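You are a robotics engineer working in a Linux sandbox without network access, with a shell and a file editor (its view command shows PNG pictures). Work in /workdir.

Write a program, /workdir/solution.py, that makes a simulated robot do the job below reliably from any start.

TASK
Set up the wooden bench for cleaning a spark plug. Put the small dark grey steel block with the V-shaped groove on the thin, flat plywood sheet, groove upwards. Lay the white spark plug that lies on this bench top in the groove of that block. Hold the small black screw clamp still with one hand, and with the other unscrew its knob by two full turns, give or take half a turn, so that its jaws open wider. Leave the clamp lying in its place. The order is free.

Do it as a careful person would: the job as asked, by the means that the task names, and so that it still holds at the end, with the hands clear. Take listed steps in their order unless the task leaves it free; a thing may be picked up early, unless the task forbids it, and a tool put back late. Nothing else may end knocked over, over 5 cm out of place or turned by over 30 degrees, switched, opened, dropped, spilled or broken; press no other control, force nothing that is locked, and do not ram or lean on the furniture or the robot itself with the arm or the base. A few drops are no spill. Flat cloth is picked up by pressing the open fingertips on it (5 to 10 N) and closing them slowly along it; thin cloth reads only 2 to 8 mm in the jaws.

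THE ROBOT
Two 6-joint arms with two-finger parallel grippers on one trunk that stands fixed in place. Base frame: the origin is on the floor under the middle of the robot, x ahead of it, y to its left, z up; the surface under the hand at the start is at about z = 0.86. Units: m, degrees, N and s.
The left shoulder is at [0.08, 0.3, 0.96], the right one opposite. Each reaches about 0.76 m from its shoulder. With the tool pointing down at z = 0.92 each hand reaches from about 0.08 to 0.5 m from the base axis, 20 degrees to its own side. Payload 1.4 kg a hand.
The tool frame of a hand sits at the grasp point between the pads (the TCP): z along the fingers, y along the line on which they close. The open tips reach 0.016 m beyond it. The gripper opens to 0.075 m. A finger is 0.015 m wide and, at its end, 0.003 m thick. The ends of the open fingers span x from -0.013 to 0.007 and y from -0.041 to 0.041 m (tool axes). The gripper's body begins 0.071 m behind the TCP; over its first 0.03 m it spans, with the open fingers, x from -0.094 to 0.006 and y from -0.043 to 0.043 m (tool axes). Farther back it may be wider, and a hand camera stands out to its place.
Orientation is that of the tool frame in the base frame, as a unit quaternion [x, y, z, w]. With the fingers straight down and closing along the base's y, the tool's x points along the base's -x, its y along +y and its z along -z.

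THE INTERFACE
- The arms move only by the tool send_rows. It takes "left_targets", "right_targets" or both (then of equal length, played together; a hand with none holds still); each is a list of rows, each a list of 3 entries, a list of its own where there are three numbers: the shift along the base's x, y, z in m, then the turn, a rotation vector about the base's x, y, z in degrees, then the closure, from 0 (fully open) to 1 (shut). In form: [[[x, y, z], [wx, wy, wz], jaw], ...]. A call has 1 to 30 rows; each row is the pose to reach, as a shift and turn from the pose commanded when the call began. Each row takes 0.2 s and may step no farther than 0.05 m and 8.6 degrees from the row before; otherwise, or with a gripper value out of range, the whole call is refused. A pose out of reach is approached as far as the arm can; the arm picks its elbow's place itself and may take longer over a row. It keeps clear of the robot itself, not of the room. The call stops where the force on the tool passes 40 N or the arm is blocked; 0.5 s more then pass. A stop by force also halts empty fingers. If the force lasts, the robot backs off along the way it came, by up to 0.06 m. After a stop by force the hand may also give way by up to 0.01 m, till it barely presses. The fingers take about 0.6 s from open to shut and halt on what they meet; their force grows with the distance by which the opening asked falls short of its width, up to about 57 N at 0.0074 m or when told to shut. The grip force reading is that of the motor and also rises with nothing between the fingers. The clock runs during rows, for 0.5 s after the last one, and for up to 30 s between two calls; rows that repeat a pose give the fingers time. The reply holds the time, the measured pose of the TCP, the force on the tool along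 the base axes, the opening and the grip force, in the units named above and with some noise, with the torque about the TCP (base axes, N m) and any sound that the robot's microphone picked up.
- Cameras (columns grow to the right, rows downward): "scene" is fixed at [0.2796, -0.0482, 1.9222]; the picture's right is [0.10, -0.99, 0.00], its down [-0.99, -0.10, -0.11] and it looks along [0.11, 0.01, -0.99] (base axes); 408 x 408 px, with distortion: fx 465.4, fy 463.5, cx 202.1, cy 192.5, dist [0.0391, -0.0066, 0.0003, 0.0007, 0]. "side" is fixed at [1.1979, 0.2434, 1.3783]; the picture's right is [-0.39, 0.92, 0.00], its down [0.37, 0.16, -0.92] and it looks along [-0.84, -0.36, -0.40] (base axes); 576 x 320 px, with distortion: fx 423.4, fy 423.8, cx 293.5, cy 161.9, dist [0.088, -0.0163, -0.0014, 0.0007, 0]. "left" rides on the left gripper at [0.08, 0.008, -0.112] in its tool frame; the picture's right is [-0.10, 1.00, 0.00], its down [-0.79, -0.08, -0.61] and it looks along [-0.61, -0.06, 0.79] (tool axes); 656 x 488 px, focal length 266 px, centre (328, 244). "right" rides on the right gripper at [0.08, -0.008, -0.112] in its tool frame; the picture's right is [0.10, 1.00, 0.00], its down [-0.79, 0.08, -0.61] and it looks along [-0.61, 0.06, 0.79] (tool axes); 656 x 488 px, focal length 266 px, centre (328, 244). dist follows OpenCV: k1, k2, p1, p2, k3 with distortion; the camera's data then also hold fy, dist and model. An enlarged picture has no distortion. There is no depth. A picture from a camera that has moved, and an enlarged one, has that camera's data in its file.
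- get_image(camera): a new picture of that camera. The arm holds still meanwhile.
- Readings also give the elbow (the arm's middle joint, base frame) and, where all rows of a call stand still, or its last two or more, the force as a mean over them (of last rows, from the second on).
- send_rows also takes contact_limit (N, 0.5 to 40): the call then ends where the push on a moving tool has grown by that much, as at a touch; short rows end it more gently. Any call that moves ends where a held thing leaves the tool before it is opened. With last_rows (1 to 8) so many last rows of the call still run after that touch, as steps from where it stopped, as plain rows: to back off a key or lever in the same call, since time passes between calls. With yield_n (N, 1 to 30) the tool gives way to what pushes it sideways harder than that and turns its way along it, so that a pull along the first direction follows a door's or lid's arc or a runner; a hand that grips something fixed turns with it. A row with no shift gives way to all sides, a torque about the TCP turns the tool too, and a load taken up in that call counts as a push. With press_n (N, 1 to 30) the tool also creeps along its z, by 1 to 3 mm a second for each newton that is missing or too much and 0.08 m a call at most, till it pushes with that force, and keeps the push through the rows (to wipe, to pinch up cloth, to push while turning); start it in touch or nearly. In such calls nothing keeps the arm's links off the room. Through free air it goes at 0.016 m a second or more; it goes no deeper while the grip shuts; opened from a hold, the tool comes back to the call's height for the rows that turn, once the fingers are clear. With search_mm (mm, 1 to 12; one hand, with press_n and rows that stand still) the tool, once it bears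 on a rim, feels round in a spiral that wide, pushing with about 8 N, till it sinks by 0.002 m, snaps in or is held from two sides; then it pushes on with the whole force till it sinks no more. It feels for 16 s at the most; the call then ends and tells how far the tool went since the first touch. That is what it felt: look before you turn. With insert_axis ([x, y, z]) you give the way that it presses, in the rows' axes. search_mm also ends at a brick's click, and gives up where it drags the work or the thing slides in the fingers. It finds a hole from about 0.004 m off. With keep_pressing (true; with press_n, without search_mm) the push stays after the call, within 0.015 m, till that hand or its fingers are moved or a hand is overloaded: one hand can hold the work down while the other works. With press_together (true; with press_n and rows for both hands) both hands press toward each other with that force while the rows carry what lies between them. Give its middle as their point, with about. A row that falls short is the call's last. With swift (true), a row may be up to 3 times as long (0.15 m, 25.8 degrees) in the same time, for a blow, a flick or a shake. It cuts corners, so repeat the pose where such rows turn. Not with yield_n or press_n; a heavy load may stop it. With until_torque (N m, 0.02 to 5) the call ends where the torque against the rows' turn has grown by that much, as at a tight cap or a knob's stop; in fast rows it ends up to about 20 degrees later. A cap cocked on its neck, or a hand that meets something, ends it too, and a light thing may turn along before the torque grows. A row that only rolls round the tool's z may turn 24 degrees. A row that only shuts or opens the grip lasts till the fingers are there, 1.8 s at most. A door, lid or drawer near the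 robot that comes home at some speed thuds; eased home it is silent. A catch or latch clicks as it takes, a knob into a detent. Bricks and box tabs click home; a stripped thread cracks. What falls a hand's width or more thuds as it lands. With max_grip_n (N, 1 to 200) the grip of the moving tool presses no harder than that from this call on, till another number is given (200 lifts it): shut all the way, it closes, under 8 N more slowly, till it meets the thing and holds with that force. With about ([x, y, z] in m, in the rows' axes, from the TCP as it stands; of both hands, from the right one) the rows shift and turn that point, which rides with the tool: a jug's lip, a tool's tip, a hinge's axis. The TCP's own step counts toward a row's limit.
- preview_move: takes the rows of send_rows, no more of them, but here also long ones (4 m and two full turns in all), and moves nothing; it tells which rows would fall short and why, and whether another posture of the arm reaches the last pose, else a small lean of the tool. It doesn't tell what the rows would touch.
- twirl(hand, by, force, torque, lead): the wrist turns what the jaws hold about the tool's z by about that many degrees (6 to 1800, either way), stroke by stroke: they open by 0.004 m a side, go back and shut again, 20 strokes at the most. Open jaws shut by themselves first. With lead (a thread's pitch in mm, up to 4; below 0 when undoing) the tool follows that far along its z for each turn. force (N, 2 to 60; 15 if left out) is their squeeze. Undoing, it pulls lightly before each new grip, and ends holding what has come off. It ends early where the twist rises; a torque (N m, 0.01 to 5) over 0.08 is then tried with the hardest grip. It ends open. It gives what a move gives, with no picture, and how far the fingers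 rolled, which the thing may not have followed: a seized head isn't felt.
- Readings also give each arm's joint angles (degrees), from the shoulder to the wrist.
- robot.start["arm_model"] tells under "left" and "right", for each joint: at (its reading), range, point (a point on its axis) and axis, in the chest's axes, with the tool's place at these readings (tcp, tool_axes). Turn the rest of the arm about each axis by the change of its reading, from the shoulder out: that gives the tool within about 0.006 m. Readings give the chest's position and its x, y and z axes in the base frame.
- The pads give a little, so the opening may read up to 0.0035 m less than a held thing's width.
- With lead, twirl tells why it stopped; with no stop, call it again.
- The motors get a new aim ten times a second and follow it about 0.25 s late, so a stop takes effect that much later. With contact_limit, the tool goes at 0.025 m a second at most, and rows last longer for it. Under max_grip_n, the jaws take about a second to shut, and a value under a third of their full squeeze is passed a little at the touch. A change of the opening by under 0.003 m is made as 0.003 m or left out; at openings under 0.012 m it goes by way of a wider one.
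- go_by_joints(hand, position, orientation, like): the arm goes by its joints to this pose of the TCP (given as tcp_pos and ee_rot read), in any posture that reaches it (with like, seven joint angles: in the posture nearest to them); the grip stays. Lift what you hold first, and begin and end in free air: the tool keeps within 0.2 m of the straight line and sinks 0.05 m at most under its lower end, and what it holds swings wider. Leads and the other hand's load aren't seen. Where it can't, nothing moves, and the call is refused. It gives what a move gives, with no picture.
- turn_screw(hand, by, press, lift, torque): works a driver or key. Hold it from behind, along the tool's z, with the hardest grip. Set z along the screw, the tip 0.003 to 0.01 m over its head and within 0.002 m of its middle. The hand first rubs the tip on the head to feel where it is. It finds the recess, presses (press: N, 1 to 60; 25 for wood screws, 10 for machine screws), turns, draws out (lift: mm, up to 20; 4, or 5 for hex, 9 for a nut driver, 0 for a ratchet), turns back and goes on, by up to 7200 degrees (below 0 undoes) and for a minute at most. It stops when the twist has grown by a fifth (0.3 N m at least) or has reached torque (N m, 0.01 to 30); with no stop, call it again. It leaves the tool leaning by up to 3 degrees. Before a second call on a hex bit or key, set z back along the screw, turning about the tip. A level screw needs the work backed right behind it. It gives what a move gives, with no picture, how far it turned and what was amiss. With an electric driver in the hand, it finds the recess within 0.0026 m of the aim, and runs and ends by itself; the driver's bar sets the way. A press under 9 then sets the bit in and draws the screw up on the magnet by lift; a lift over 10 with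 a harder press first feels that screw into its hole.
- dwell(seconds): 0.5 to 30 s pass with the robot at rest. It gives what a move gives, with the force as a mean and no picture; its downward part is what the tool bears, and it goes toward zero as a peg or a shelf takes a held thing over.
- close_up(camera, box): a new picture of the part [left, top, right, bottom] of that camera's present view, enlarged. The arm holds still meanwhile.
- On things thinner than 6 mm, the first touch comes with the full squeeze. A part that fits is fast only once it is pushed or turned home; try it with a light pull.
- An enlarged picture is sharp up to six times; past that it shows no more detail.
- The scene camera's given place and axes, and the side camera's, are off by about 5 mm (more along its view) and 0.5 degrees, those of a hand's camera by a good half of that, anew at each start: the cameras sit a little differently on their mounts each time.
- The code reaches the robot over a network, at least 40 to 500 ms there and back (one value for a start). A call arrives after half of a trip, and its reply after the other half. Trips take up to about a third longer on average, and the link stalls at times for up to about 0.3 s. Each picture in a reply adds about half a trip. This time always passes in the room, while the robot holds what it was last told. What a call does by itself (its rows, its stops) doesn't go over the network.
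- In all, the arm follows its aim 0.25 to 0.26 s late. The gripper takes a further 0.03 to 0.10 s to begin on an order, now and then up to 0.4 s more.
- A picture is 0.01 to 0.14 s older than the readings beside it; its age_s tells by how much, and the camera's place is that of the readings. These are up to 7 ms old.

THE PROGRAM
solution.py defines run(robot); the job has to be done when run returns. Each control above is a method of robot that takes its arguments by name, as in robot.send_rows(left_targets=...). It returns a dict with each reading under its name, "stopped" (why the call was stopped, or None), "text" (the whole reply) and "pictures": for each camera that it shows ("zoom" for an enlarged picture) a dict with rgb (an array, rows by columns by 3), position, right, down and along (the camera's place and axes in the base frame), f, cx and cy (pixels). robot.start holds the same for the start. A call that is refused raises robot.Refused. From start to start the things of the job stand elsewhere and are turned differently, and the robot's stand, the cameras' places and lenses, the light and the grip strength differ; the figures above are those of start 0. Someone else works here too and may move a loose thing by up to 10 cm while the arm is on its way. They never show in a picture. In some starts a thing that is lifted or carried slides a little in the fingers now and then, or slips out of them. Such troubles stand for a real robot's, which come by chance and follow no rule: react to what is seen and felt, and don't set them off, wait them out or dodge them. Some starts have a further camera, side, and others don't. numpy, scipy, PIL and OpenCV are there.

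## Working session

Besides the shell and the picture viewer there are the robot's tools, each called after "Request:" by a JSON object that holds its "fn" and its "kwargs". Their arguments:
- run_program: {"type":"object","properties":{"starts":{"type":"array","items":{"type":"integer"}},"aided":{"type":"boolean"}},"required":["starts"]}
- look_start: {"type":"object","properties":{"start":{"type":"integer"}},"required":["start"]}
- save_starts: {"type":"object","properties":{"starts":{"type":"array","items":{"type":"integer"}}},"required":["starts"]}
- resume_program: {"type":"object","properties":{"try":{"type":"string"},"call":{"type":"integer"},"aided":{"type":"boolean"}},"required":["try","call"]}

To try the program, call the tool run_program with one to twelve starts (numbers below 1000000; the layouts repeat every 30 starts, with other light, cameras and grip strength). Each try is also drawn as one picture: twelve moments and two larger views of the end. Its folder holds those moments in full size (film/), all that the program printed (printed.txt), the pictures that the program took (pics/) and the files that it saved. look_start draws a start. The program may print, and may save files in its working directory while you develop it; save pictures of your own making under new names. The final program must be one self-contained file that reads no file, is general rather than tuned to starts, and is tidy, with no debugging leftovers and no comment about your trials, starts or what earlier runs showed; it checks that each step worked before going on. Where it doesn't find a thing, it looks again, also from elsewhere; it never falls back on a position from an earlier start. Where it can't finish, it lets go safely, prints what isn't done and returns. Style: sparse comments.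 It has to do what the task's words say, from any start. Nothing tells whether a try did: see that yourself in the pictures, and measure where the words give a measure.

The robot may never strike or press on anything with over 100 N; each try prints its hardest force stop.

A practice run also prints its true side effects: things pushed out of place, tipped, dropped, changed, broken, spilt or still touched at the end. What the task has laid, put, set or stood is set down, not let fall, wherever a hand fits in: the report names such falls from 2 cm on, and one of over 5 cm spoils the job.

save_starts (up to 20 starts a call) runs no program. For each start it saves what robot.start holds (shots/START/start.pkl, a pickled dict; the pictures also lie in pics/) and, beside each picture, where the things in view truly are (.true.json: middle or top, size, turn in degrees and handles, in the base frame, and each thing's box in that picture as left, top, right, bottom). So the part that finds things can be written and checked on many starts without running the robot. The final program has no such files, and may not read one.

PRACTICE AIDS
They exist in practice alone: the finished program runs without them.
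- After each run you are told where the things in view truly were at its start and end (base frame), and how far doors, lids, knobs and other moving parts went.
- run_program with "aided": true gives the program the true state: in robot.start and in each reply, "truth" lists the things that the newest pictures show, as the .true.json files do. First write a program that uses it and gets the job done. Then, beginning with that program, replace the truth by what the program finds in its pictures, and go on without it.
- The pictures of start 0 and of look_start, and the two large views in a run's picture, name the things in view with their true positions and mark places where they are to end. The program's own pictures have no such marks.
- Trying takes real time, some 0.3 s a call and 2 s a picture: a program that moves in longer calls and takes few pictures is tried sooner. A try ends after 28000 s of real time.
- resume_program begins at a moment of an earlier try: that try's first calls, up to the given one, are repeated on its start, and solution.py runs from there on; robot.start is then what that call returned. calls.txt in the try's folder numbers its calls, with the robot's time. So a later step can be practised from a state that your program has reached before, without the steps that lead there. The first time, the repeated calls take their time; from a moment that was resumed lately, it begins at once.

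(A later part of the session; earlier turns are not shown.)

```bash
cd /workdir && ls && wc -l src/*.py && cat src/a_geom.py src/b_shapes.py src/c_vision.py
```

```text
__pycache__
build.sh
cal.pkl
dev.py
dev_tail.py
ed.py
exp_main.py
exp_settle.py
kin.py
lst.py
ortho.py
pics
rect.py
rep.py
rq.py
runs
sheet.py
shots
solution.py
src
src_017
src_019
start0
t1.py
t10.py
t11.py
t12.py
t13.py
t14.py
t15.py
t16.py
t17.py
t18.py
t2.py
t3.py
t4.py
t5.py
t6.py
t7.py
t8.py
t9.py
v
   94 src/a_geom.py
  117 src/b_shapes.py
  240 src/c_vision.py
   76 src/d_chain.py
  164 src/e_belief.py
  120 src/f_room.py
  112 src/g_arm.py
  161 src/h_eyes.py
  117 src/i_bench.py
  125 src/j_clamp.py
  135 src/k_plan.py
  161 src/l_carry.py
   28 src/z_run.py
 1650 total
"""Set a bench up for cleaning a spark plug: V-block onto the plywood, plug into its groove,
and the screw clamp opened by two turns."""
import itertools
from contextlib import suppress
from typing import NamedTuple

import cv2
import numpy as np
from scipy.spatial import ConvexHull
from scipy.spatial.transform import Rotation

MM = 0.001
UP = np.array([0.0, 0.0, 1.0])


class Failed(Exception):
    """A step could not be done."""


# ---------------------------------------------------------------- poses (4 x 4 matrices)

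def unit(v):
    v = np.asarray(v, float)
    return v / np.maximum(np.linalg.norm(v, axis=-1, keepdims=True), 1e-12)


def pose(position=(0, 0, 0), rotation=None):
    T = np.eye(4)
    T[:3, 3] = position
    if rotation is not None:
        T[:3, :3] = rotation
    return T


def turn(rotvec):
    return cv2.Rodrigues(np.asarray(rotvec, float))[0]


def rotvec(R):
    return Rotation.from_matrix(R[:3, :3]).as_rotvec()


def spin(axis, degrees):
    return pose(rotation=turn(np.eye(3)['xyz'.index(axis)] * np.radians(degrees)))


def shift(x=0.0, y=0.0, z=0.0):
    return pose((x, y, z))


def inverse(T):
    return pose(-T[:3, :3].T @ T[:3, 3], T[:3, :3].T)


def apply(T, points):
    return np.asarray(points) @ T[:3, :3].T + T[:3, 3]


def nudged(T, step):
    """T shifted by step[:3] and turned about its own origin by step[3:], both in the outer axes."""
    return pose(T[:3, 3] + step[:3], turn(step[3:]) @ T[:3, :3])


def difference(A, B):
    """The step that nudges B to A."""
    return np.r_[A[:3, 3] - B[:3, 3], rotvec(A[:3, :3] @ B[:3, :3].T)]


def all_nudged(poses, steps):
    return [nudged(T, step) for T, step in zip(poses, steps.reshape(-1, 6))]


def differences(these, those):
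    return np.concatenate([difference(A, B) for A, B in zip(these, those)])


def distance(A, B):
    """Metres and degrees between two poses."""
    step = difference(A, B)
    return np.linalg.norm(step[:3]), np.degrees(np.linalg.norm(step[3:]))


def heading(T):
    return np.degrees(np.arctan2(T[1, 0], T[0, 0]))


def tilt(T):
    return np.degrees(np.arccos(np.clip(T[2, 2], -1, 1)))


def skew(v):
    return np.array([[0, -v[2], v[1]], [v[2], 0, -v[0]], [-v[1], v[0], 0]])


# ---------------------------------------------------------------- shapes (drawn in mm)

DARK, WHITE, SHINY, STEEL = range(4)


def bevelled_box(low, high, bevel, steps=1):
    low, high = np.array(low, float), np.array(high, float)
    ways = [w for w in itertools.product(range(steps + 1), repeat=3) if sum(w) == steps]
    return np.array([np.where(side, high - bevel, low + bevel) + (2 * np.array(side) - 1) * bevel * way
                     for side in itertools.product((0, 1), repeat=3) for way in unit(ways)])


def rod(profile, sides=16, y=0.0, phase=0.0):
    """Rings of (x, radius) round an axis along x."""
    angles = np.radians(phase) + np.arange(sides) * 2 * np.pi / sides
    return np.array([[x, y + r * np.cos(a), r * np.sin(a)] for x, r in profile for a in angles])


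class Shape:
    """Convex parts (corners, tone, whether creases show) with points sampled along their edges.

    error is how far the real edges may lie from the drawn ones."""

    def __init__(self, parts, spacing=2.0, error=0.3):
        self.hulls, self.error, rows = [], error, []
        for corners, tone, creased in parts:
            hull = ConvexHull(corners)
            faces = hull.equations
            self.hulls.append(np.unique(faces.round(5), axis=0) * [1, 1, 1, MM])
            for i, neighbours in enumerate(hull.neighbors):
                for j in neighbours[neighbours > i]:
                    bend = faces[i, :3] @ faces[j, :3]
                    if bend > 0.9999:
                        continue
                    a, b = corners[np.intersect1d(hull.simplices[i], hull.simplices[j])]
                    count = max(1, round(np.linalg.norm(b - a) / spacing))
                    rows += [np.r_[(a + (b - a) * (k + 0.5) / count) * MM, unit(b - a), faces[i, :3],
                                   faces[j, :3], tone, creased and bend < 0.87] for k in range(count)]
        rows = np.array(rows)
        for a, b in ((6, 9), (9, 6)):
            outside = rows[:, a:a + 3]
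            inward = unit(outside * (outside * rows[:, b:b + 3]).sum(1, keepdims=True) - rows[:, b:b + 3])
            probes = np.c_[rows[:, :3] + 0.1 * MM * (outside + inward), np.ones(len(rows))]
            rows = rows[np.all([(probes @ hull.T).max(1) > 0 for hull in self.hulls], 0)]
        self.points, self.along, self.face_a, self.face_b = (rows[:, k:k + 3] for k in (0, 3, 6, 9))
        self.tone, self.creased = rows[:, 12].astype(int), rows[:, 13] > 0
        self.corners = np.vstack([part[0] for part in parts]) * MM

    def hit(self, eye, targets, reach=1.0):
        """Whether the rays from the eye meet the shape within reach times the way to the targets."""
        rays, met = targets - eye, np.zeros(len(targets), bool)
        for hull in self.hulls:
            gap, rate = hull[:, :3] @ eye + hull[:, 3], rays @ hull[:, :3].T
            at = -gap / np.where(np.abs(rate) < 1e-12, 1e-12, rate)
            enter = np.where(rate < 0, at, 0).max(1)
            met |= enter < np.minimum(np.where(rate >= 0, at, np.inf).min(1), reach)
        return met

    def edges(self, eye, up):
        """The edge points seen from the eye: places, outward directions, tones, and which are outline."""
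        sight = unit(eye - self.points)
        front_a, front_b = (self.face_a * sight).sum(1) > 0, (self.face_b * sight).sum(1) > 0
        keep = np.flatnonzero((front_a != front_b) | (front_a & self.creased))
        points, a, b, front_a, front_b, tone = (v[keep] for v in (self.points, self.face_a, self.face_b,
                                                                  front_a, front_b, self.tone))
        # Steel looks grey where it faces up; its other faces mirror the bench.
        grey_a, grey_b = (front & (tone == STEEL) & (face @ up > 0.5) for front, face in ((front_a, a), (front_b, b)))
        ridge = front_a & front_b & (grey_a != grey_b)
        out = unit(np.cross(self.along[keep], sight[keep]))
        away = np.where(ridge[:, None], (b - a) * np.where(grey_a, 1, -1)[:, None], a + b)
        out *= np.where((out * away).sum(1) < 0, -1, 1)[:, None]
        seen = ~self.hit(eye, points + 0.2 * MM * unit(a + b))
        outline = ridge | (front_a != front_b) & ~self.hit(eye, points + 0.7 * MM * out, np.inf)
        tone = np.where(outline, np.where((tone == STEEL) & (grey_a == grey_b), DARK, tone), SHINY)
        return points[seen], out[seen], tone[seen], outline[seen]


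BENCH_Z = 0.86
SHEET_SIZE = np.array([285, 205, 6]) * MM
BLOCK_SIZE = np.array([50, 22, 26]) * MM
STAND_SIZE = np.array([160, 75, 75]) * MM
BED_HEIGHT = 28.5 * MM
SCREW_Y, KNOB_END, PITCH = 27 * MM, -83 * MM, 3 * MM

# The block and the sheet have their origin in the middle of the foot; the groove runs along x.
BLOCK = Shape([(np.array([[x, s * y, z] for x in (-25, 25) for y, z in ((0, 0), (11, 0), (11, 26), (0, 15))]), STEEL, True)
               for s in (-1, 1)], 1.5)
SHEET = Shape([(bevelled_box((-142.5, -102.5, 0), (142.5, 102.5, 6), 0.3), WHITE, False)], 6, 1.0)
# The plug has its origin in the middle of the hexagon; x points to the terminal.
PLUG = Shape([(rod([(-26, 6.6), (-8.5, 6.6)]), DARK, False),
              (rod([(-8.5, 9.2), (-7.5, 10.4), (7.5, 10.4), (8.5, 9.2)], 6), SHINY, True),
              (rod([(8.5, 5.7), (40.5, 5.4)]), WHITE, False),
              (rod([(40.5, 2.4), (47.5, 2.4)]), SHINY, False)], 1.5)
# The clamp has its origin in the middle of the frame; the knob is at -x.
FRAME = Shape([(bevelled_box((-55, -37, -9), (55, -21, 9), 2.8), DARK, True),
               (bevelled_box((-55, -21, -9), (-39, 37, 9), 2.8), DARK, True),
               (bevelled_box((41, -21, -9), (55, 37, 9), 2.8), DARK, True),
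               (rod([(-58, 4.2), (3, 4.2)], y=27), DARK, False)])
SCREW = Shape([(rod([(-83, 7.6), (-82, 8.5), (-60, 8.5), (-59, 7.6)], y=27), DARK, False),
               (rod([(14.5, 7), (15.5, 8), (19.5, 8), (20.5, 7)], y=27), SHINY, False)], 1.0)
STAND = Shape([(bevelled_box((-80, -37.5, 0), (80, 37.5, 75), 8, 4), WHITE, False)], 4, 1.0)

# A finger's cross-sections in the tool's axes: z, least x, greatest x, thickness.
FINGER = np.array([(16, -4, 4, 2), (14, -6.8, 5.8, 2.7), (5, -12.5, 6, 4.4), (-7, -20.5, 6, 6.3), (-20, -29.5, 6, 9),
                   (-38, -43, 6.5, 14), (-55, -70, 6.5, 22), (-56, -90, 6.5, 22), (-71, -90, 6.5, 22)])


def finger_parts(width, count=len(FINGER) - 1, grown=0.0):
    return [np.array([[x, side * (width / MM / 2 + y), z + grown * (z > 15)] for z, least, most, thick in FINGER[k:k + 2]
                      for x in (least - grown, most + grown) for y in (-grown, thick + grown)])
            for side in (-1, 1) for k in range(count)]


FINGER_TIPS = Shape([(part, DARK, False) for part in finger_parts(0.075, 4)], 1.0)
HAND_BODY = [bevelled_box((-96, -48, -102), (9, 48, -69), 1), bevelled_box((-98, -32, -215), (-12, 32, -100), 8)]


# ---------------------------------------------------------------- pictures

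CONTRAST = {DARK: np.float32([0.6, 0.4, 0]), WHITE: np.float32([0, -0.3, -0.7]), STEEL: np.float32([1.2, 0, -0.8])}

WARMTH = np.float32([1, 0, -1])


class View:
    """A picture without distortion, and its camera's pose (x right, y down, z along)."""

    def __init__(self, picture, camera=None):
        self.f, self.centre = picture['f'], np.array([picture['cx'], picture['cy']])
        self.rgb = picture['rgb']
        if 'dist' in picture:
            lens = np.array([[self.f, 0, self.centre[0]], [0, picture['fy'], self.centre[1]], [0, 0, 1]])
            ideal = lens.copy()
            ideal[1, 1] = self.f
            self.rgb = cv2.undistort(self.rgb, lens, np.asarray(picture['dist'], float), None, ideal)
        axes = np.array([picture['right'], picture['down'], picture['along']]).T
        self.pose = pose(picture['position'], Rotation.from_matrix(axes).as_matrix())
        self.size = np.array(self.rgb.shape[1::-1])
        self.level = np.log(self.rgb.astype(np.float32) + 25)
        self.covered = np.zeros(self.rgb.shape[:2], np.uint8)
        self.camera, self.cache = camera, {}

    def pixels(self, points):
        """Pixels of points that are given in the camera's axes."""
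        return self.centre - 0.5 + self.f * points[..., :2] / np.maximum(points[..., 2:], 1e-3)

    def levelled(self, camera, middle, radius, grain):
        """What the camera at that pose shows round a point, redrawn as if it looked straight down."""
        eye, count = camera[:3, 3], int(radius / grain)
        steps = (np.arange(2 * count) + 0.5 - count) * grain
        across, down = np.meshgrid(steps, steps)
        points = apply(inverse(camera), middle + np.stack([across, -down, 0 * down], -1))
        at = self.pixels(points).astype(np.float32)
        rgb = cv2.remap(self.rgb, at[..., 0], at[..., 1], cv2.INTER_LINEAR, borderMode=cv2.BORDER_REPLICATE)
        view = View(dict(rgb=rgb, f=(eye[2] - middle[2]) / grain, position=eye,
                         cx=count + (eye[0] - middle[0]) / grain, cy=count - (eye[1] - middle[1]) / grain,
                         right=(1, 0, 0), down=(0, -1, 0), along=(0, 0, -1)))
        view.covered[~(self.shows(at.reshape(-1, 2)).reshape(across.shape) & (points[..., 2] > 0.02))] = 1
        return view

    def cover(self, corners):
        """Mark what a convex body (camera's axes) hides."""
        corners = corners[corners[:, 2] > 0.015]
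        if len(corners) >= 3:
            at = np.clip(self.pixels(corners), -20000, 20000).round().astype(np.int32)
            cv2.fillConvexPoly(self.covered, cv2.convexHull(at), 1)

    def shows(self, pixels, margin=3):
        inside = ((pixels >= margin) & (pixels < self.size - 1 - margin)).all(-1)
        u, v = np.clip(pixels, 0, self.size - 1).astype(int).T
        return inside & (self.covered[v, u] == 0)

    def slopes(self, blur):
        if blur not in self.cache:
            smooth = cv2.GaussianBlur(self.level, (0, 0), blur)
            self.cache[blur] = [cv2.Sobel(smooth, -1, 1 - k, k, scale=blur * 2.5 / 8) for k in (0, 1)]
        return self.cache[blur]

    def edges(self, shape, T, screens=()):
        """The edges of a shape at T (camera's axes), behind screens that are (shape, pose) too."""
        points, out, tones, outline = shape.edges(inverse(T)[:3, 3], (self.pose @ T)[2, :3])
        points, out = apply(T, points), out @ T[:3, :3].T
        free = points[:, 2] > 0.02
        for other, place in screens:
            back = inverse(place)
            free &= ~other.hit(back[:3, 3], apply(back, points), 1 - 1.5 * MM / max(T[2, 3], 0.05))
        at = self.pixels(points)
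        return Edges(points, at, unit(self.pixels(points + 0.1 * MM * out) - at), tones, outline, free)


class Edges(NamedTuple):
    points: np.ndarray
    pixels: np.ndarray
    normals: np.ndarray
    tones: np.ndarray
    outline: np.ndarray
    free: np.ndarray

    def only(self, keep):
        return Edges(*(values[keep] for values in self))


class Group:
    """Shapes that are fitted together, and fixed screens (shape, pose) that may hide them."""

    def __init__(self, view, shapes, screens=()):
        self.view, self.shapes, self.screens = view, shapes, list(screens)

    def edges(self, poses):
        placed = list(zip(self.shapes, poses))
        return [self.view.edges(*one, placed[:k] + placed[k + 1:] + self.screens) for k, one in enumerate(placed)]

    def outline(self, poses):
        edges = Edges(*map(np.concatenate, zip(*self.edges(poses))))
        return edges.only(edges.outline & edges.free)

    def agreement(self, poses):
        """For each shape: how well the picture shows its outline (0 to 1), and the share of it that is in sight."""
        results = []
        for whole in self.edges(poses):
            edges = whole.only(self.view.shows(whole.pixels) & whole.outline & whole.free)
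            if len(edges.points) < 10:
                results.append((0.0, 0.0))
                continue
            pixel = self.view.f * MM / edges.points[:, 2].mean()
            steps = np.linspace(-1, 1, 5) * max(0.8, 0.4 * pixel)
            strength = profiles(self.view, edges, steps, 1.0 if pixel < 3 else 1.5)[0].max(1)
            results.append((strength.mean(), len(edges.points) / whole.outline.sum()))
        return np.array(results).T

    def fit(self, poses, priors, covariance, reaches):
        """Refine the poses so that the edges meet the picture's, searching the given mm to each side.

        priors and covariance tell what is expected. Returns the poses and their covariance."""
        stiffness = known = np.linalg.inv(covariance)
        for reach in reaches:
            clues = [(slice(6 * k, 6 * k + 6), Clues(self.view, shape, T, edges, reach))
                     for k, (shape, T, edges) in enumerate(zip(self.shapes, poses, self.edges(poses)))
                     if (self.view.shows(edges.pixels) & edges.free).sum() >= 10]
            step, drawn = np.zeros(len(known)), stiffness @ differences(priors, poses)
            for soft in (0.8, 0.6, 0.45):
                known, pull = stiffness.copy(), drawn.copy()
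                for slot, clue in clues:
                    firmness, force = clue.weigh(step[slot], soft)
                    known[slot, slot] += firmness
                    pull[slot] += force
                step = np.linalg.solve(known, pull)
            poses = all_nudged(poses, step)
        return poses, np.linalg.inv(known)


def edge_strength(across, along, tone):
    """0 to 1: how much the slopes across and along an edge look like the rim of a part with that tone."""
    size = np.sqrt((across ** 2).mean(-1))
    clean = size ** 2 / (size ** 2 + 3 * (along ** 2).mean(-1) + 1e-8)
    if tone != SHINY:
        size = np.maximum(across @ CONTRAST[tone], 0)
    return clean * size / (size + 0.1)


def profiles(view, edges, steps, blur):
    """Edge strength and plain contrast at the given steps along each normal."""
    normals, tones = edges.normals, edges.tones
    where = (edges.pixels[:, None] + normals[:, None] * steps[:, None]).astype(np.float32)
    du, dv = (cv2.remap(s, where[..., 0], where[..., 1], cv2.INTER_LINEAR) for s in view.slopes(blur))
    nu, nv = normals[:, None, :1], normals[:, None, 1:]
    across, along = du * nu + dv * nv, du * nv - dv * nu
    strength = np.zeros(across.shape[:2])
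    for tone in np.unique(tones):
        strength[tones == tone] = edge_strength(across[tones == tone], along[tones == tone], tone)
    return strength, np.sqrt((across ** 2).sum(-1))


class Clues:
    """Where the picture has edges near those of a shape at T, and how these move with the pose."""

    def __init__(self, view, shape, T, edges, reach):
        edges = edges.only(view.shows(edges.pixels) & edges.free)
        points, normals = edges.points, edges.normals
        pixel = view.f * MM / points[:, 2].mean()
        self.width = width = max(reach * pixel, 1.2)
        steps = np.linspace(-1.6, 1.6, 25) * width
        strength, contrast = profiles(view, edges, steps, 1.0 if width < 6 else 1.5 if width < 12 else 2.5)
        before, here, after = contrast[:, :-2], contrast[:, 1:-1], contrast[:, 2:]
        self.merit = strength[:, 1:-1] * ((here >= before) & (here > after))
        self.places = steps[1:-1] + (steps[1] - steps[0]) * np.clip(
            0.5 * (before - after) / np.minimum(before - 2 * here + after, -1e-9), -0.5, 0.5)
        lever = np.c_[normals, -(normals * points[:, :2]).sum(1) / points[:, 2]] * view.f / points[:, 2:]
        self.rate = np.c_[lever, np.cross(points - T[:3, 3], lever)]
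        error = max(0.12 * width, shape.error * pixel, 0.4)
        self.trust = np.where(edges.outline, 1, 0.4) * min(0.3, 25 / len(points)) / error ** 2
        self.swell = edges.outline * max(shape.error * pixel, 0.3)

    def weigh(self, step, soft):
        """The normal equations once the pose has made that step. The whole outline may be swollen or shrunk."""
        votes = self.merit ** 2 * np.exp(-0.5 * ((self.places - (self.rate @ step)[:, None]) / (soft * self.width)) ** 2)
        total = votes.sum(1)
        weight, aim = self.trust * total / (total + 0.1), (votes * self.places).sum(1) / (total + 1e-9)
        shared = weight * self.swell
        weighed = self.rate.T * weight - np.outer(self.rate.T @ shared, shared) / (shared @ self.swell + 1)
        return weighed @ self.rate, weighed @ aim


def on_wood(view, edges):
    """The share of a small shape's outline that has warm wood outside it and a solid of its own tone inside."""
    depths, tones = np.array([2.5, -2.5, -5, -8])[:, None, None] * MM, edges.tones
    places = edges.pixels + edges.normals * view.f * depths / edges.points[:, 2:]
    use = view.shows(places.reshape(-1, 2)).reshape(4, -1).all(0) & (tones != SHINY)
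    if use.sum() < 10:
        return 0.0
    if 'wood' not in view.cache:
        view.cache['wood'] = np.percentile(view.level[view.covered == 0][::7] @ WARMTH, 75), cv2.blur(view.level, (3, 3))
    wood, smooth = view.cache['wood']
    levels = smooth[tuple(places[:, use].round().astype(int).T[::-1])]
    contrast = ((levels[:, :1] - levels[:, 1:]) * np.array([CONTRAST[tone] for tone in tones[use]])[:, None]).sum(2)
    return np.mean((levels[:, 0] @ WARMTH > 0.45 * wood) * np.clip(contrast.min(1) / 0.2, 0, 1))


def search(view, outlines, radius, count, cell=1.0):
    """Slide the outlines over the picture by radius pixels at most, in steps of cell pixels.

    Returns the best as (score, the outline's number, pixel shift)."""
    size = np.round(view.size / cell).astype(int)
    scale = size / view.size
    small = cv2.GaussianBlur(cv2.resize(view.level, tuple(size), interpolation=cv2.INTER_AREA), (0, 0), 0.7)
    du, dv = (cv2.Sobel(small, -1, 1 - k, k, scale=0.3) for k in (0, 1))
    hidden = cv2.resize(view.covered, tuple(size), interpolation=cv2.INTER_NEAREST) > 0
    span = int(min(radius / cell, size.max())) + 1
    maps, found = {}, []

    def strength(tone, way):
        if (tone, way) not in maps:
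            nu, nv = np.float32(np.cos(way * np.pi / 12)), np.float32(np.sin(way * np.pi / 12))
            plain = edge_strength(du * nu + dv * nv, du * nv - dv * nu, tone)
            wide = 0.5 * (plain + cv2.dilate(plain, np.ones((3, 3), np.uint8)))
            wide = np.where(hidden, 0.2, wide - 0.7 * cv2.blur(plain, (15, 15))).astype(np.float32)
            maps[tone, way] = np.pad(wide, 2 * span, constant_values=0.15)
        return maps[tone, way]

    for number, (_, at, normals, tones, _, _) in enumerate(outlines):
        cells = np.round((at + 0.5) * scale - 0.5).astype(int) + span
        use = np.flatnonzero(((cells >= 0) & (cells < size + 2 * span)).all(1))
        if len(use) < 10:
            continue
        use = use[np.linspace(0, len(use) - 1, min(len(use), 150)).astype(int)]
        ways = np.round(np.arctan2(normals[:, 1], normals[:, 0]) * 12 / np.pi).astype(int) % 24
        score = np.zeros((2 * span + 1, 2 * span + 1), np.float32)
        for k in use:
            u, v = cells[k]
            score += strength(tones[k], ways[k])[v:v + 2 * span + 1, u:u + 2 * span + 1]
        for _ in range(2):
            v, u = np.unravel_index(score.argmax(), score.shape)
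            found.append((score[v, u] / len(use), number, (np.array([u, v]) - span) / scale))
            score[max(0, v - 6):v + 7, max(0, u - 6):u + 7] = -np.inf
    return sorted(found, key=lambda f: -f[0])[:count]
```

```bash
cd /workdir && cat src/d_chain.py src/e_belief.py src/f_room.py src/g_arm.py
```

```text
# ---------------------------------------------------------------- kinematics

class Chain:
    """An arm's six joints; the methods take and give batches."""

    def __init__(self, start, hand):
        model, chest = start['arm_model'][hand], np.array(start['chest position'])
        self.real = [k for k, axis in enumerate(model['axis']) if np.linalg.norm(axis) > 0.5]
        self.zero = np.radians(model['at'])[self.real]
        self.axes = unit(np.array(model['axis'])[self.real])
        self.points = np.array(model['point'])[self.real] + chest
        self.low, self.high = np.radians(model['range'])[self.real].T
        self.tool = pose(model['tcp'] + chest, Rotation.from_matrix(np.transpose(model['tool_axes'])).as_matrix())
        self.skews = [skew(axis) for axis in self.axes]
        fifth, sixth = apply(inverse(self.tool), self.points[4:])
        self.wrist = np.r_[sixth[:2], fifth[2], 1]
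        joints = np.vstack([self.points[1:4], (self.tool @ self.wrist)[:3]])
        self.length = np.linalg.norm(np.diff(joints, axis=0), axis=1).sum()

    def forward(self, q):
        """Tool poses, joint places and joint axes."""
        q = np.atleast_2d(q) - self.zero
        R, t = np.tile(np.eye(3), (len(q), 1, 1)), np.zeros((len(q), 3))
        points, axes = [], []
        for angle, point, axis, K in zip(q.T, self.points, self.axes, self.skews):
            points.append(R @ point + t)
            axes.append(R @ axis)
            R = R @ (np.eye(3) + np.sin(angle)[:, None, None] * K + (1 - np.cos(angle))[:, None, None] * (K @ K))
            t = points[-1] - R @ point
        T = np.tile(np.eye(4), (len(q), 1, 1))
        T[:, :3, :3], T[:, :3, 3] = R, t
        return T @ self.tool, np.stack(points, 1), np.stack(axes, 1)

    def pose(self, q):
        return self.forward(q)[0][0]

    def solve(self, targets, seed=None, margin=0.0, offset=0.0):
        """Joint angles for the tool poses, and which of them are reached with the margin to every limit."""
        targets = np.reshape(targets, (-1, 4, 4))
        if seed is None:
            seed = self.guess(targets)
        q = np.broadcast_to(seed, (len(targets), 6)).copy()
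        todo = np.arange(len(q))
        for _ in range(30):
            T, points, axes = self.forward(q[todo])
            twist = Rotation.from_matrix(targets[todo, :3, :3] @ T[:, :3, :3].transpose(0, 2, 1)).as_rotvec()
            miss = np.c_[targets[todo, :3, 3] - T[:, :3, 3], 0.2 * twist]
            far = np.linalg.norm(miss, axis=1) > 2e-5
            J = np.concatenate([np.cross(axes, T[:, None, :3, 3] - points), 0.2 * axes], 2)[far]
            todo = todo[far]
            if not len(todo):
                break
            step = np.linalg.solve(J @ J.transpose(0, 2, 1) + 2e-5 * np.eye(6), J @ miss[far, :, None])[..., 0]
            step *= np.minimum(1, 0.5 / np.abs(step).max(1, keepdims=True))
            q[todo] = np.clip(q[todo] + step, self.low + offset + margin, self.high + offset - margin)
        reached = np.ones(len(q), bool)
        reached[todo] = False
        return q, reached

    def near(self, targets):
        """A quick test that rules out poses which are far out of reach."""
        away = (targets @ self.wrist)[..., :3] - self.points[1]
        return (np.linalg.norm(away, axis=-1) < self.length) & ((unit(away) * targets[..., :3, 0]).sum(-1) < 0.7)

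    def guess(self, targets):
        """Seeds with the elbow up and the shoulder turned towards the wrist."""
        away = (targets @ self.wrist)[:, :3] - self.points[0]
        q = np.tile(np.radians([0, 30, 80, 40, 90, 0]), (len(targets), 1))
        q[:, 0] = np.arctan2(away[:, 1], away[:, 0]) * self.axes[0, 2]
        T = self.forward(q)[0]
        local = T[:, :3, :3].transpose(0, 2, 1) @ targets[:, :3, :3]
        roll = np.arctan2(local[:, 1, 0] - local[:, 0, 1], local[:, 0, 0] + local[:, 1, 1])
        q[:, 5] = np.clip(roll * np.sign(self.axes[5] @ self.tool[:3, 2]), -1.9, 1.9)
        return q


# ---------------------------------------------------------------- what is believed

HANDS = ('left', 'right')
MOUNTS = {hand: pose((0.08, 0.008 * side, -0.112),
                     Rotation.from_euler('ZX', [90 + 5.6 * side, -37.75], degrees=True).as_matrix())
          for hand, side in zip(HANDS, (1, -1))}
SHAPES = dict(block=BLOCK, sheet=SHEET, plug=PLUG, clamp=FRAME, screw=SCREW, stand=STAND)
SMALL = ('block', 'plug')


def spread(mm, degrees):
    return np.r_[np.broadcast_to(mm, 3) * MM, np.radians(np.broadcast_to(degrees, 3))]


PLAY = spread(1.1, 0.3)
LYING = spread((6, 6, 0.4), (0.3, 0.3, 6))


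class Belief:
    """A Kalman filter over the errors of the cameras and arms and the poses of the things.

    A thing's pose is kept in the axes of its parent: the room (None), a hand or another thing."""

    def __init__(self, chains):
        self.chains, self.anchors, self.parents = chains, {}, {}
        spreads = {camera: spread(7, 0.6) for camera in ('scene', 'side')}
        for hand in HANDS:
            spreads[hand, 'joints'] = np.radians([0.8, 0.8, 0.8, 3, 2.5, 2.5])
            spreads[hand, 'base'] = spread(12, 0.5)
            spreads[hand, 'mount'] = spread(3.5, 0.3)
            spreads[hand, 'play'] = PLAY
        spreads.update({name: np.zeros(6) for name in SHAPES})
        self.slots = {key: slice(6 * k, 6 * k + 6) for k, key in enumerate(spreads)}
        self.x = np.zeros(6 * len(spreads))
        self.P = np.diag(np.concatenate(list(spreads.values())) ** 2)
        self.at_first = self.P.copy()
        self.q = {hand: chains[hand].zero for hand in HANDS}
        self.last_look = dict(self.q)

    def __getitem__(self, key):
        return self.x[self.slots[key]]

    def __contains__(self, name):
        return name in self.anchors

    def base(self, hand):
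        pivot = shift(0.45, 0, 0.9)
        return nudged(pivot, self[hand, 'base']) @ inverse(pivot)

    def tool(self, hand):
        """Where the hand truly is."""
        return nudged(self.base(hand) @ self.chains[hand].pose(self.q[hand] + self[hand, 'joints']), self[hand, 'play'])

    def bodies(self, hand, q):
        """True tool poses and joint places for a batch of joint readings."""
        T, points, _ = self.chains[hand].forward(q + self[hand, 'joints'])
        T = self.base(hand) @ T
        T[:, :3, 3] += self[hand, 'play'][:3]
        T[:, :3, :3] = turn(self[hand, 'play'][3:]) @ T[:, :3, :3]
        return T, apply(self.base(hand), points)

    def solve(self, hand, targets, seed=None, margin=np.radians(6)):
        """The joint readings at which the hand truly is at the targets, and which are reached."""
        T, errors = np.array(targets).reshape(-1, 4, 4), self[hand, 'joints']
        T[:, :3, 3] -= self[hand, 'play'][:3]
        T[:, :3, :3] = turn(-self[hand, 'play'][3:]) @ T[:, :3, :3]
        q, reached = self.chains[hand].solve(inverse(self.base(hand)) @ T, None if seed is None else seed + errors,
                                             margin, errors)
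        return q - errors, reached

    def place(self, name):
        """The pose of a thing or a hand in the room."""
        if name is None:
            return np.eye(4)
        if name in HANDS:
            return self.tool(name)
        return self.place(self.parents[name]) @ self.local(name)

    def local(self, name):
        return nudged(self.anchors[name], self[name])

    def camera(self, view):
        if view.camera in HANDS:
            return self.tool(view.camera) @ nudged(MOUNTS[view.camera], self[view.camera, 'mount'])
        return nudged(view.pose, self[view.camera])

    def put(self, name, T, sigma, parent=None):
        """Start anew with a thing, at a pose in its parent's axes."""
        slot = self.slots[name]
        self.anchors[name], self.parents[name] = T, parent
        self.x[slot] = self.P[slot] = self.P[:, slot] = 0
        self.P[slot, slot] = np.diag(sigma ** 2)

    def forget(self, name):
        self.anchors.pop(name, None)

    def loosen(self, name, sigma):
        slot = self.slots[name]
        self.P[slot, slot] += np.diag(sigma ** 2)

    def reseat(self, name, sigma):
        """A thing may have shifted and turned, but it lies as high and as level as it was put."""
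        upright = self.slots[name].start + np.arange(2, 5)
        self.x[upright] = self.P[upright] = self.P[:, upright] = 0
        self.loosen(name, sigma)

    def distrust(self):
        """After a mishap, be open to correcting the arms and cameras again."""
        self.P += 0.05 * self.at_first

    def note_look(self, hand):
        """The play in the joints changes as the arm moves."""
        moved = np.degrees(np.abs(self.q[hand] - self.last_look[hand]).max())
        keep = 0.5 * (np.exp(-moved / 25) + np.exp(-moved))
        slot = self.slots[hand, 'play']
        self.x[slot] *= keep
        self.P[slot] *= keep
        self.P[:, slot] *= keep
        self.loosen((hand, 'play'), PLAY * np.sqrt(1 - keep ** 2))
        self.last_look[hand] = self.q[hand]

    def expect(self, view, names):
        """The poses of things or hands in the view's axes, their slopes over the state, and their covariance."""
        def seen():
            back = inverse(self.camera(view))
            return [back @ self.place(name) for name in names]

        poses, slopes, links = seen(), np.zeros((6 * len(names), len(self.x))), {view.camera, *names}
        for _ in range(2):
            links |= {self.parents.get(link) for link in links}
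        for key, slot in self.slots.items():
            for k in range(slot.start, slot.stop) if (key if isinstance(key, str) else key[0]) in links else ():
                self.x[k] += 1e-5
                slopes[:, k] = differences(seen(), poses) / 1e-5
                self.x[k] -= 1e-5
        return poses, slopes, slopes @ self.P @ slopes.T + np.diag(np.tile(spread(0.12, 0.08), len(names)) ** 2)

    def doubt(self, view, name):
        """How far across a view a thing may be from where it is expected (one sigma, m)."""
        return np.sqrt(np.linalg.eigvalsh(self.expect(view, [name])[2][:2, :2])[-1])

    def inside_sheet(self, T):
        """How far a pose lies within the sheet's outline."""
        if 'sheet' not in self:
            return -np.inf
        return (SHEET_SIZE / 2 - np.abs(apply(inverse(self.place('sheet')), T[:3, 3])))[:2].min()

    def supported(self, name, T):
        """A pose on the bench, raised where the block or the sheet lies under it."""
        if name == 'plug' and 'block' in self:
            block = self.place('block')
            if (np.abs(apply(inverse(block), T[:3, 3])) < BLOCK_SIZE / 2 + 5 * MM)[:2].all():
                return shift(z=block[2, 3] + BED_HEIGHT - T[2, 3]) @ T
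        return shift(z=SHEET_SIZE[2] * (name in SMALL and self.inside_sheet(T) > 0)) @ T

    def learn(self, expected, poses, covariance):
        """Take in a fit that began from what expect gave."""
        priors, slopes, before = expected
        gain = self.P @ slopes.T @ np.linalg.inv(before)
        self.x += gain @ differences(poses, priors)
        self.P -= gain @ (before - covariance) @ gain.T
        self.P = (self.P + self.P.T) / 2


# ---------------------------------------------------------------- keeping clear

# Balls that fill a finger (z, the x of each, offset from the pad, radius) and the rest of a hand, in mm.
FINGER_BALLS = np.array([(x, y, z, r) for z, xs, y, r in (
    (14, (-4, 4), 1.5, 2), (5, (-9, 3), 2, 3), (-7, (-17, 2), 3, 4), (-20, (-25, -12, 1), 4, 5),
    (-34, (-34, -17, -1), 6, 7), (-48, (-48, -25, -3), 9, 10), (-63, (-80, -55, -30, -5), 11, 12)) for x in xs])
HAND_BALLS = np.array([(x, y, -85, 18) for x in (-78, -44, -10) for y in (-30, 0, 30)] +
                      [(-44, 0, -118, 32), (-44, 0, -150, 32), (-44, 0, -185, 36), (-80, 0, -108, 20),
                       (15, 0, -122, 12), (48, 0, -122, 12), (84, 0, -119, 24)])
TIPS = 9


def hand_balls(width):
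    """Centres and radii in the tool's axes; the fingertips' come first."""
    fingers = [(x, side * (width / MM / 2 + y), z, r) for x, y, z, r in FINGER_BALLS for side in (-1, 1)]
    balls = np.vstack([fingers, HAND_BALLS]) * MM
    return balls[:, :3], balls[:, 3]


def arm_balls(belief, hand, q, width):
    """Centres (a batch) and radii of the balls that fill a hand and its arm."""
    T, joints = belief.bodies(hand, np.atleast_2d(q))
    centres, radii = hand_balls(width)
    centres = centres @ T[:, :3, :3].transpose(0, 2, 1) + T[:, None, :3, 3]
    links = [joints[:, a] + (joints[:, a + 1] - joints[:, a]) * s
             for a, steps in ((1, (0.3, 0.65)), (2, (0, 0.2, 0.4, 0.6, 0.8)), (3, (0, 1))) for s in steps]
    return np.concatenate([centres, np.stack(links, 1)], 1), np.r_[radii, [0.045] * len(links)]


def box_round(T, corners):
    low, high = corners.min(0), corners.max(0)
    return T @ pose((low + high) / 2), (high - low) / 2


def box_distance(box, points):
    T, half = box
    out = np.abs(apply(inverse(T), points)) - half
    return np.linalg.norm(np.maximum(out, 0), axis=-1) + np.minimum(out.max(-1), 0)


class Room:
    """The obstacles for one hand, as they are believed to stand now."""

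    def __init__(self, belief, hand, without=(), other=None):
        """other: joint readings and opening of the other arm, if it is to be minded."""
        self.belief, self.hand = belief, hand
        boxes = {name: box_round(belief.place(name), shape.corners) for name, shape in SHAPES.items()
                 if name in belief and name not in without and belief.parents[name] not in HANDS}
        self.sheet, self.boxes = boxes.pop('sheet', None), list(boxes.values())
        # Tall tools stand along the back of the bench and lean over it; the robot's own shelf is behind.
        back = belief.place('stand')[0, 3] if 'stand' in belief else 0.5
        for low, high in (((back + 0.08, -1, 0.8), (2, 1, 1.1)), ((back + 0.04, -1, 0.99), (2, 0.2, 1.1)),
                          ((-0.2, -0.45, 0.7), (0.19, 0.45, 0.9))):
            self.boxes.append(box_round(np.eye(4), np.array([low, high])))
        self.floor = BENCH_Z + (0 if 'block' in belief else BLOCK_SIZE[2])
        self.other = None
        if other is not None:
            centres, radii = arm_balls(belief, HANDS[hand == 'left'], *other)
            self.other = centres[0], radii

    def heights(self, points):
        """How far the points are above the bench and the sheet, or above a block that may stand anywhere."""
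        gaps = points[..., 2] - self.floor
        return gaps if self.sheet is None else np.minimum(gaps, box_distance(self.sheet, points))

    def distances(self, points):
        """How far the points are from all that stands on the bench, and from the other arm."""
        gaps = np.min([box_distance(box, points) for box in self.boxes], 0)
        if self.other is not None:
            others, sizes = self.other
            squares = (points ** 2).sum(-1)[..., None] - 2 * points @ others.T + (others ** 2).sum(-1)
            gaps = np.minimum(gaps, (np.sqrt(np.maximum(squares, 0)) - sizes).min(-1))
        return gaps

    def clearance(self, q, width, grazing=False, touching=False):
        """The least gap round the arm. grazing: its fingertips may meet the bench; touching: anything."""
        centres, radii = arm_balls(self.belief, self.hand, q, width)
        tips = np.arange(len(radii)) < 2 * TIPS
        return (np.minimum(self.heights(centres) + tips * (grazing or touching), self.distances(centres) + tips * touching)
                - radii).min(1)

    def route(self, start, goal, width):
        """Joint waypoints from start to goal through free air (two random trees that meet)."""
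        ends = np.array([start, goal])
        tight = np.minimum(self.clearance(ends, width) - 3 * MM, 25 * MM)

        def free(a, b):
            q = np.linspace(a, b, 2 + int(np.abs(b - a).max() / 0.03))
            need = np.minimum((tight + 0.08 * np.abs(q[:, None] - ends).max(2)).min(1), 25 * MM)
            return (self.clearance(q, width) > need).all()

        random, chain = np.random.default_rng(0), self.belief.chains[self.hand]
        low = np.maximum(ends.min(0) - 0.6, chain.low + 0.1)
        high = np.minimum(ends.max(0) + 0.6, chain.high - 0.1)
        trees = [[[start]], [[goal]]]
        for count in range(800):
            grown, facing = trees[count % 2], trees[1 - count % 2]
            aim = random.uniform(low, high)
            branch = min(grown, key=lambda path: np.linalg.norm(path[-1] - aim))
            if count:
                node = branch[-1] + unit(aim - branch[-1]) * random.uniform(0.1, 0.7)
                node = np.clip(node, np.minimum(low, branch[-1]), np.maximum(high, branch[-1]))
                if not free(branch[-1], node):
                    continue
                branch = branch + [node]
                grown.append(branch)
            meeting = min(facing, key=lambda path: np.linalg.norm(path[-1] - branch[-1]))
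            if free(branch[-1], meeting[-1]):
                path = (branch + meeting[::-1])[::1 - 2 * (count % 2)]
                break
        else:
            raise Failed(f'the {self.hand} arm finds no free way')
        for _ in range(60 if len(path) > 2 else 0):
            i, j = np.sort(random.choice(len(path) - 1, 2, replace=False))
            a, b = (path[k] + (path[k + 1] - path[k]) * random.uniform() for k in (i, j))
            if free(a, b):
                path = path[:i + 1] + [a, b] + path[j + 1:]


# ---------------------------------------------------------------- moving an arm

OPEN = 0.075
STICTION = np.radians([0.15, 0.6, 0.3, 0.28, 0.22, 0.18])


class Arm:
    """Moves a soft arm along joint paths, leading each joint by its sag and its friction."""

    def __init__(self, robot, belief, hand):
        self.robot, self.belief, self.hand, self.chain = robot, belief, hand, belief.chains[hand]
        self.aim, self.sag, self.lead = self.chain.zero, np.zeros(6), np.zeros(6)
        self.asked = self.width = self.ajar = OPEN
        self.other = None

    @property
    def q(self):
        return self.belief.q[self.hand]

    @property
    def tool(self):
        return self.belief.tool(self.hand)

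    def locate(self, T, seed):
        self.belief.q[self.hand] = self.chain.solve(T, seed, -0.1)[0][0]

    def read(self, reply):
        self.width = reply[f'{self.hand}_width']
        self.reading = pose(reply[f'{self.hand}_tcp_pos'], Rotation.from_quat(reply[f'{self.hand}_ee_rot']).as_matrix())
        self.locate(self.reading, np.radians(reply[f'{self.hand}_joint angles'])[self.chain.real])

    def paced(self, path, pace):
        """Joint angles for the rows along a path, eased in and out."""
        fine = np.vstack([np.linspace(a, b, 1 + int(np.abs(b - a).max() / 0.03), endpoint=False)
                          for a, b in zip(path, path[1:])] + [path[-1]])
        T = self.chain.forward(fine)[0]
        turns = Rotation.from_matrix(T[1:, :3, :3] @ T[:-1, :3, :3].transpose(0, 2, 1)).magnitude()
        steps = np.max([np.linalg.norm(np.diff(T[:, :3, 3], axis=0), axis=1) / 0.03, turns / np.radians(6),
                        np.abs(np.diff(fine, axis=0)).max(1) / np.radians(7)], 0)
        length = np.r_[0, np.cumsum(steps + 1e-9)] / pace
        ramp = min(2.0, length[-1] / 2)
        count = int(length[-1] + ramp) + 2
        speed = np.minimum(np.minimum(np.arange(count) + 1, count - 0.5 - np.arange(count)), 3)
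        return np.array([np.interp(np.cumsum(speed) / speed.sum() * length[-1], length, joint) for joint in fine.T]).T

    def send(self, aims, **options):
        """Play commanded joint angles as rows. Raises Failed where the robot stops them."""
        while len(aims):
            begin = self.chain.pose(self.aim)
            steps = np.array([difference(T, begin) for T in self.chain.forward(aims[:30])[0]])
            count = np.argmax(np.r_[np.linalg.norm(steps[:, 3:], axis=1), np.pi] > 2.5)
            rows = [[step[:3].tolist(), np.degrees(step[3:]).tolist(), 1 - self.asked / OPEN] for step in steps[:count]]
            try:
                reply = self.robot.send_rows(**{f'{self.hand}_targets': rows}, **options)
            except self.robot.Refused as refusal:
                raise Failed(f'a move of the {self.hand} arm was refused: {refusal}')
            self.aim, aims = aims[count - 1], aims[count:]
            self.read(reply)
            self.other.read(reply)
            if reply['stopped']:
                self.aim, self.lead = self.q + self.sag, np.zeros(6)
                raise Failed(f"the {self.hand} arm was stopped: {reply['stopped']}")

    def follow(self, path, pace=1.0, free=True, **options):
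        """Go along joint waypoints. free: nothing is touched, so what the arm lags by is its sag."""
        points = self.paced(np.vstack([self.q, path]), pace)
        slack = self.aim - self.q - self.sag - self.lead
        aims, last = [], self.q
        for point, rest in zip(points, np.linspace(1, 0, len(points) + 1)[1:]):
            self.lead = np.clip(self.lead + 4 * (point - last), -STICTION, STICTION)
            aims.append(point + self.sag + self.lead + rest * slack)
            last = point
        self.send(np.array(aims + aims[-1:] * 3), **options)
        if free:
            self.sag = np.clip(0.3 * self.sag + 0.7 * (self.aim - self.q - self.lead), -0.02, 0.02)

    def solve(self, target):
        q, reached = self.belief.solve(self.hand, target, self.q, np.radians(2))
        if not reached.all():
            raise Failed(f'the {self.hand} arm cannot reach its pose')
        return q

    def slide(self, target, pace=0.4, free=True, **options):
        """Go straight to a pose."""
        step = difference(target, self.tool)
        self.follow(self.solve([nudged(self.tool, s * step) for s in np.linspace(0, 1, 7)[1:]]), pace, free, **options)

    def settle(self, target, within=1.2 * MM, tries=3):
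        """Creep on until the hand is at the pose."""
        for _ in range(tries):
            miss, angle = distance(target, self.tool)
            if miss < within and angle < 1.5:
                break
            step = self.solve(target)[0] - self.q
            way = np.clip(step / np.radians(0.15), -1, 1)
            loose = np.maximum(0.7 * STICTION - np.sign(step) * (self.aim - self.q - self.sag), 0)
            self.send(np.linspace(self.aim, self.aim + step + way * loose, 3)[[1, 2, 2, 2, 2]])
            self.lead = np.clip(self.aim - self.q - self.sag, -STICTION, STICTION)

    def jaws(self, width, force=200):
        self.asked = width
        self.send(np.array([self.aim] * 2), max_grip_n=force)

    def grip(self, force):
        self.ajar = self.asked
        self.jaws(0, force)

    def release(self):
        if not self.asked:
            self.jaws(self.ajar)
```

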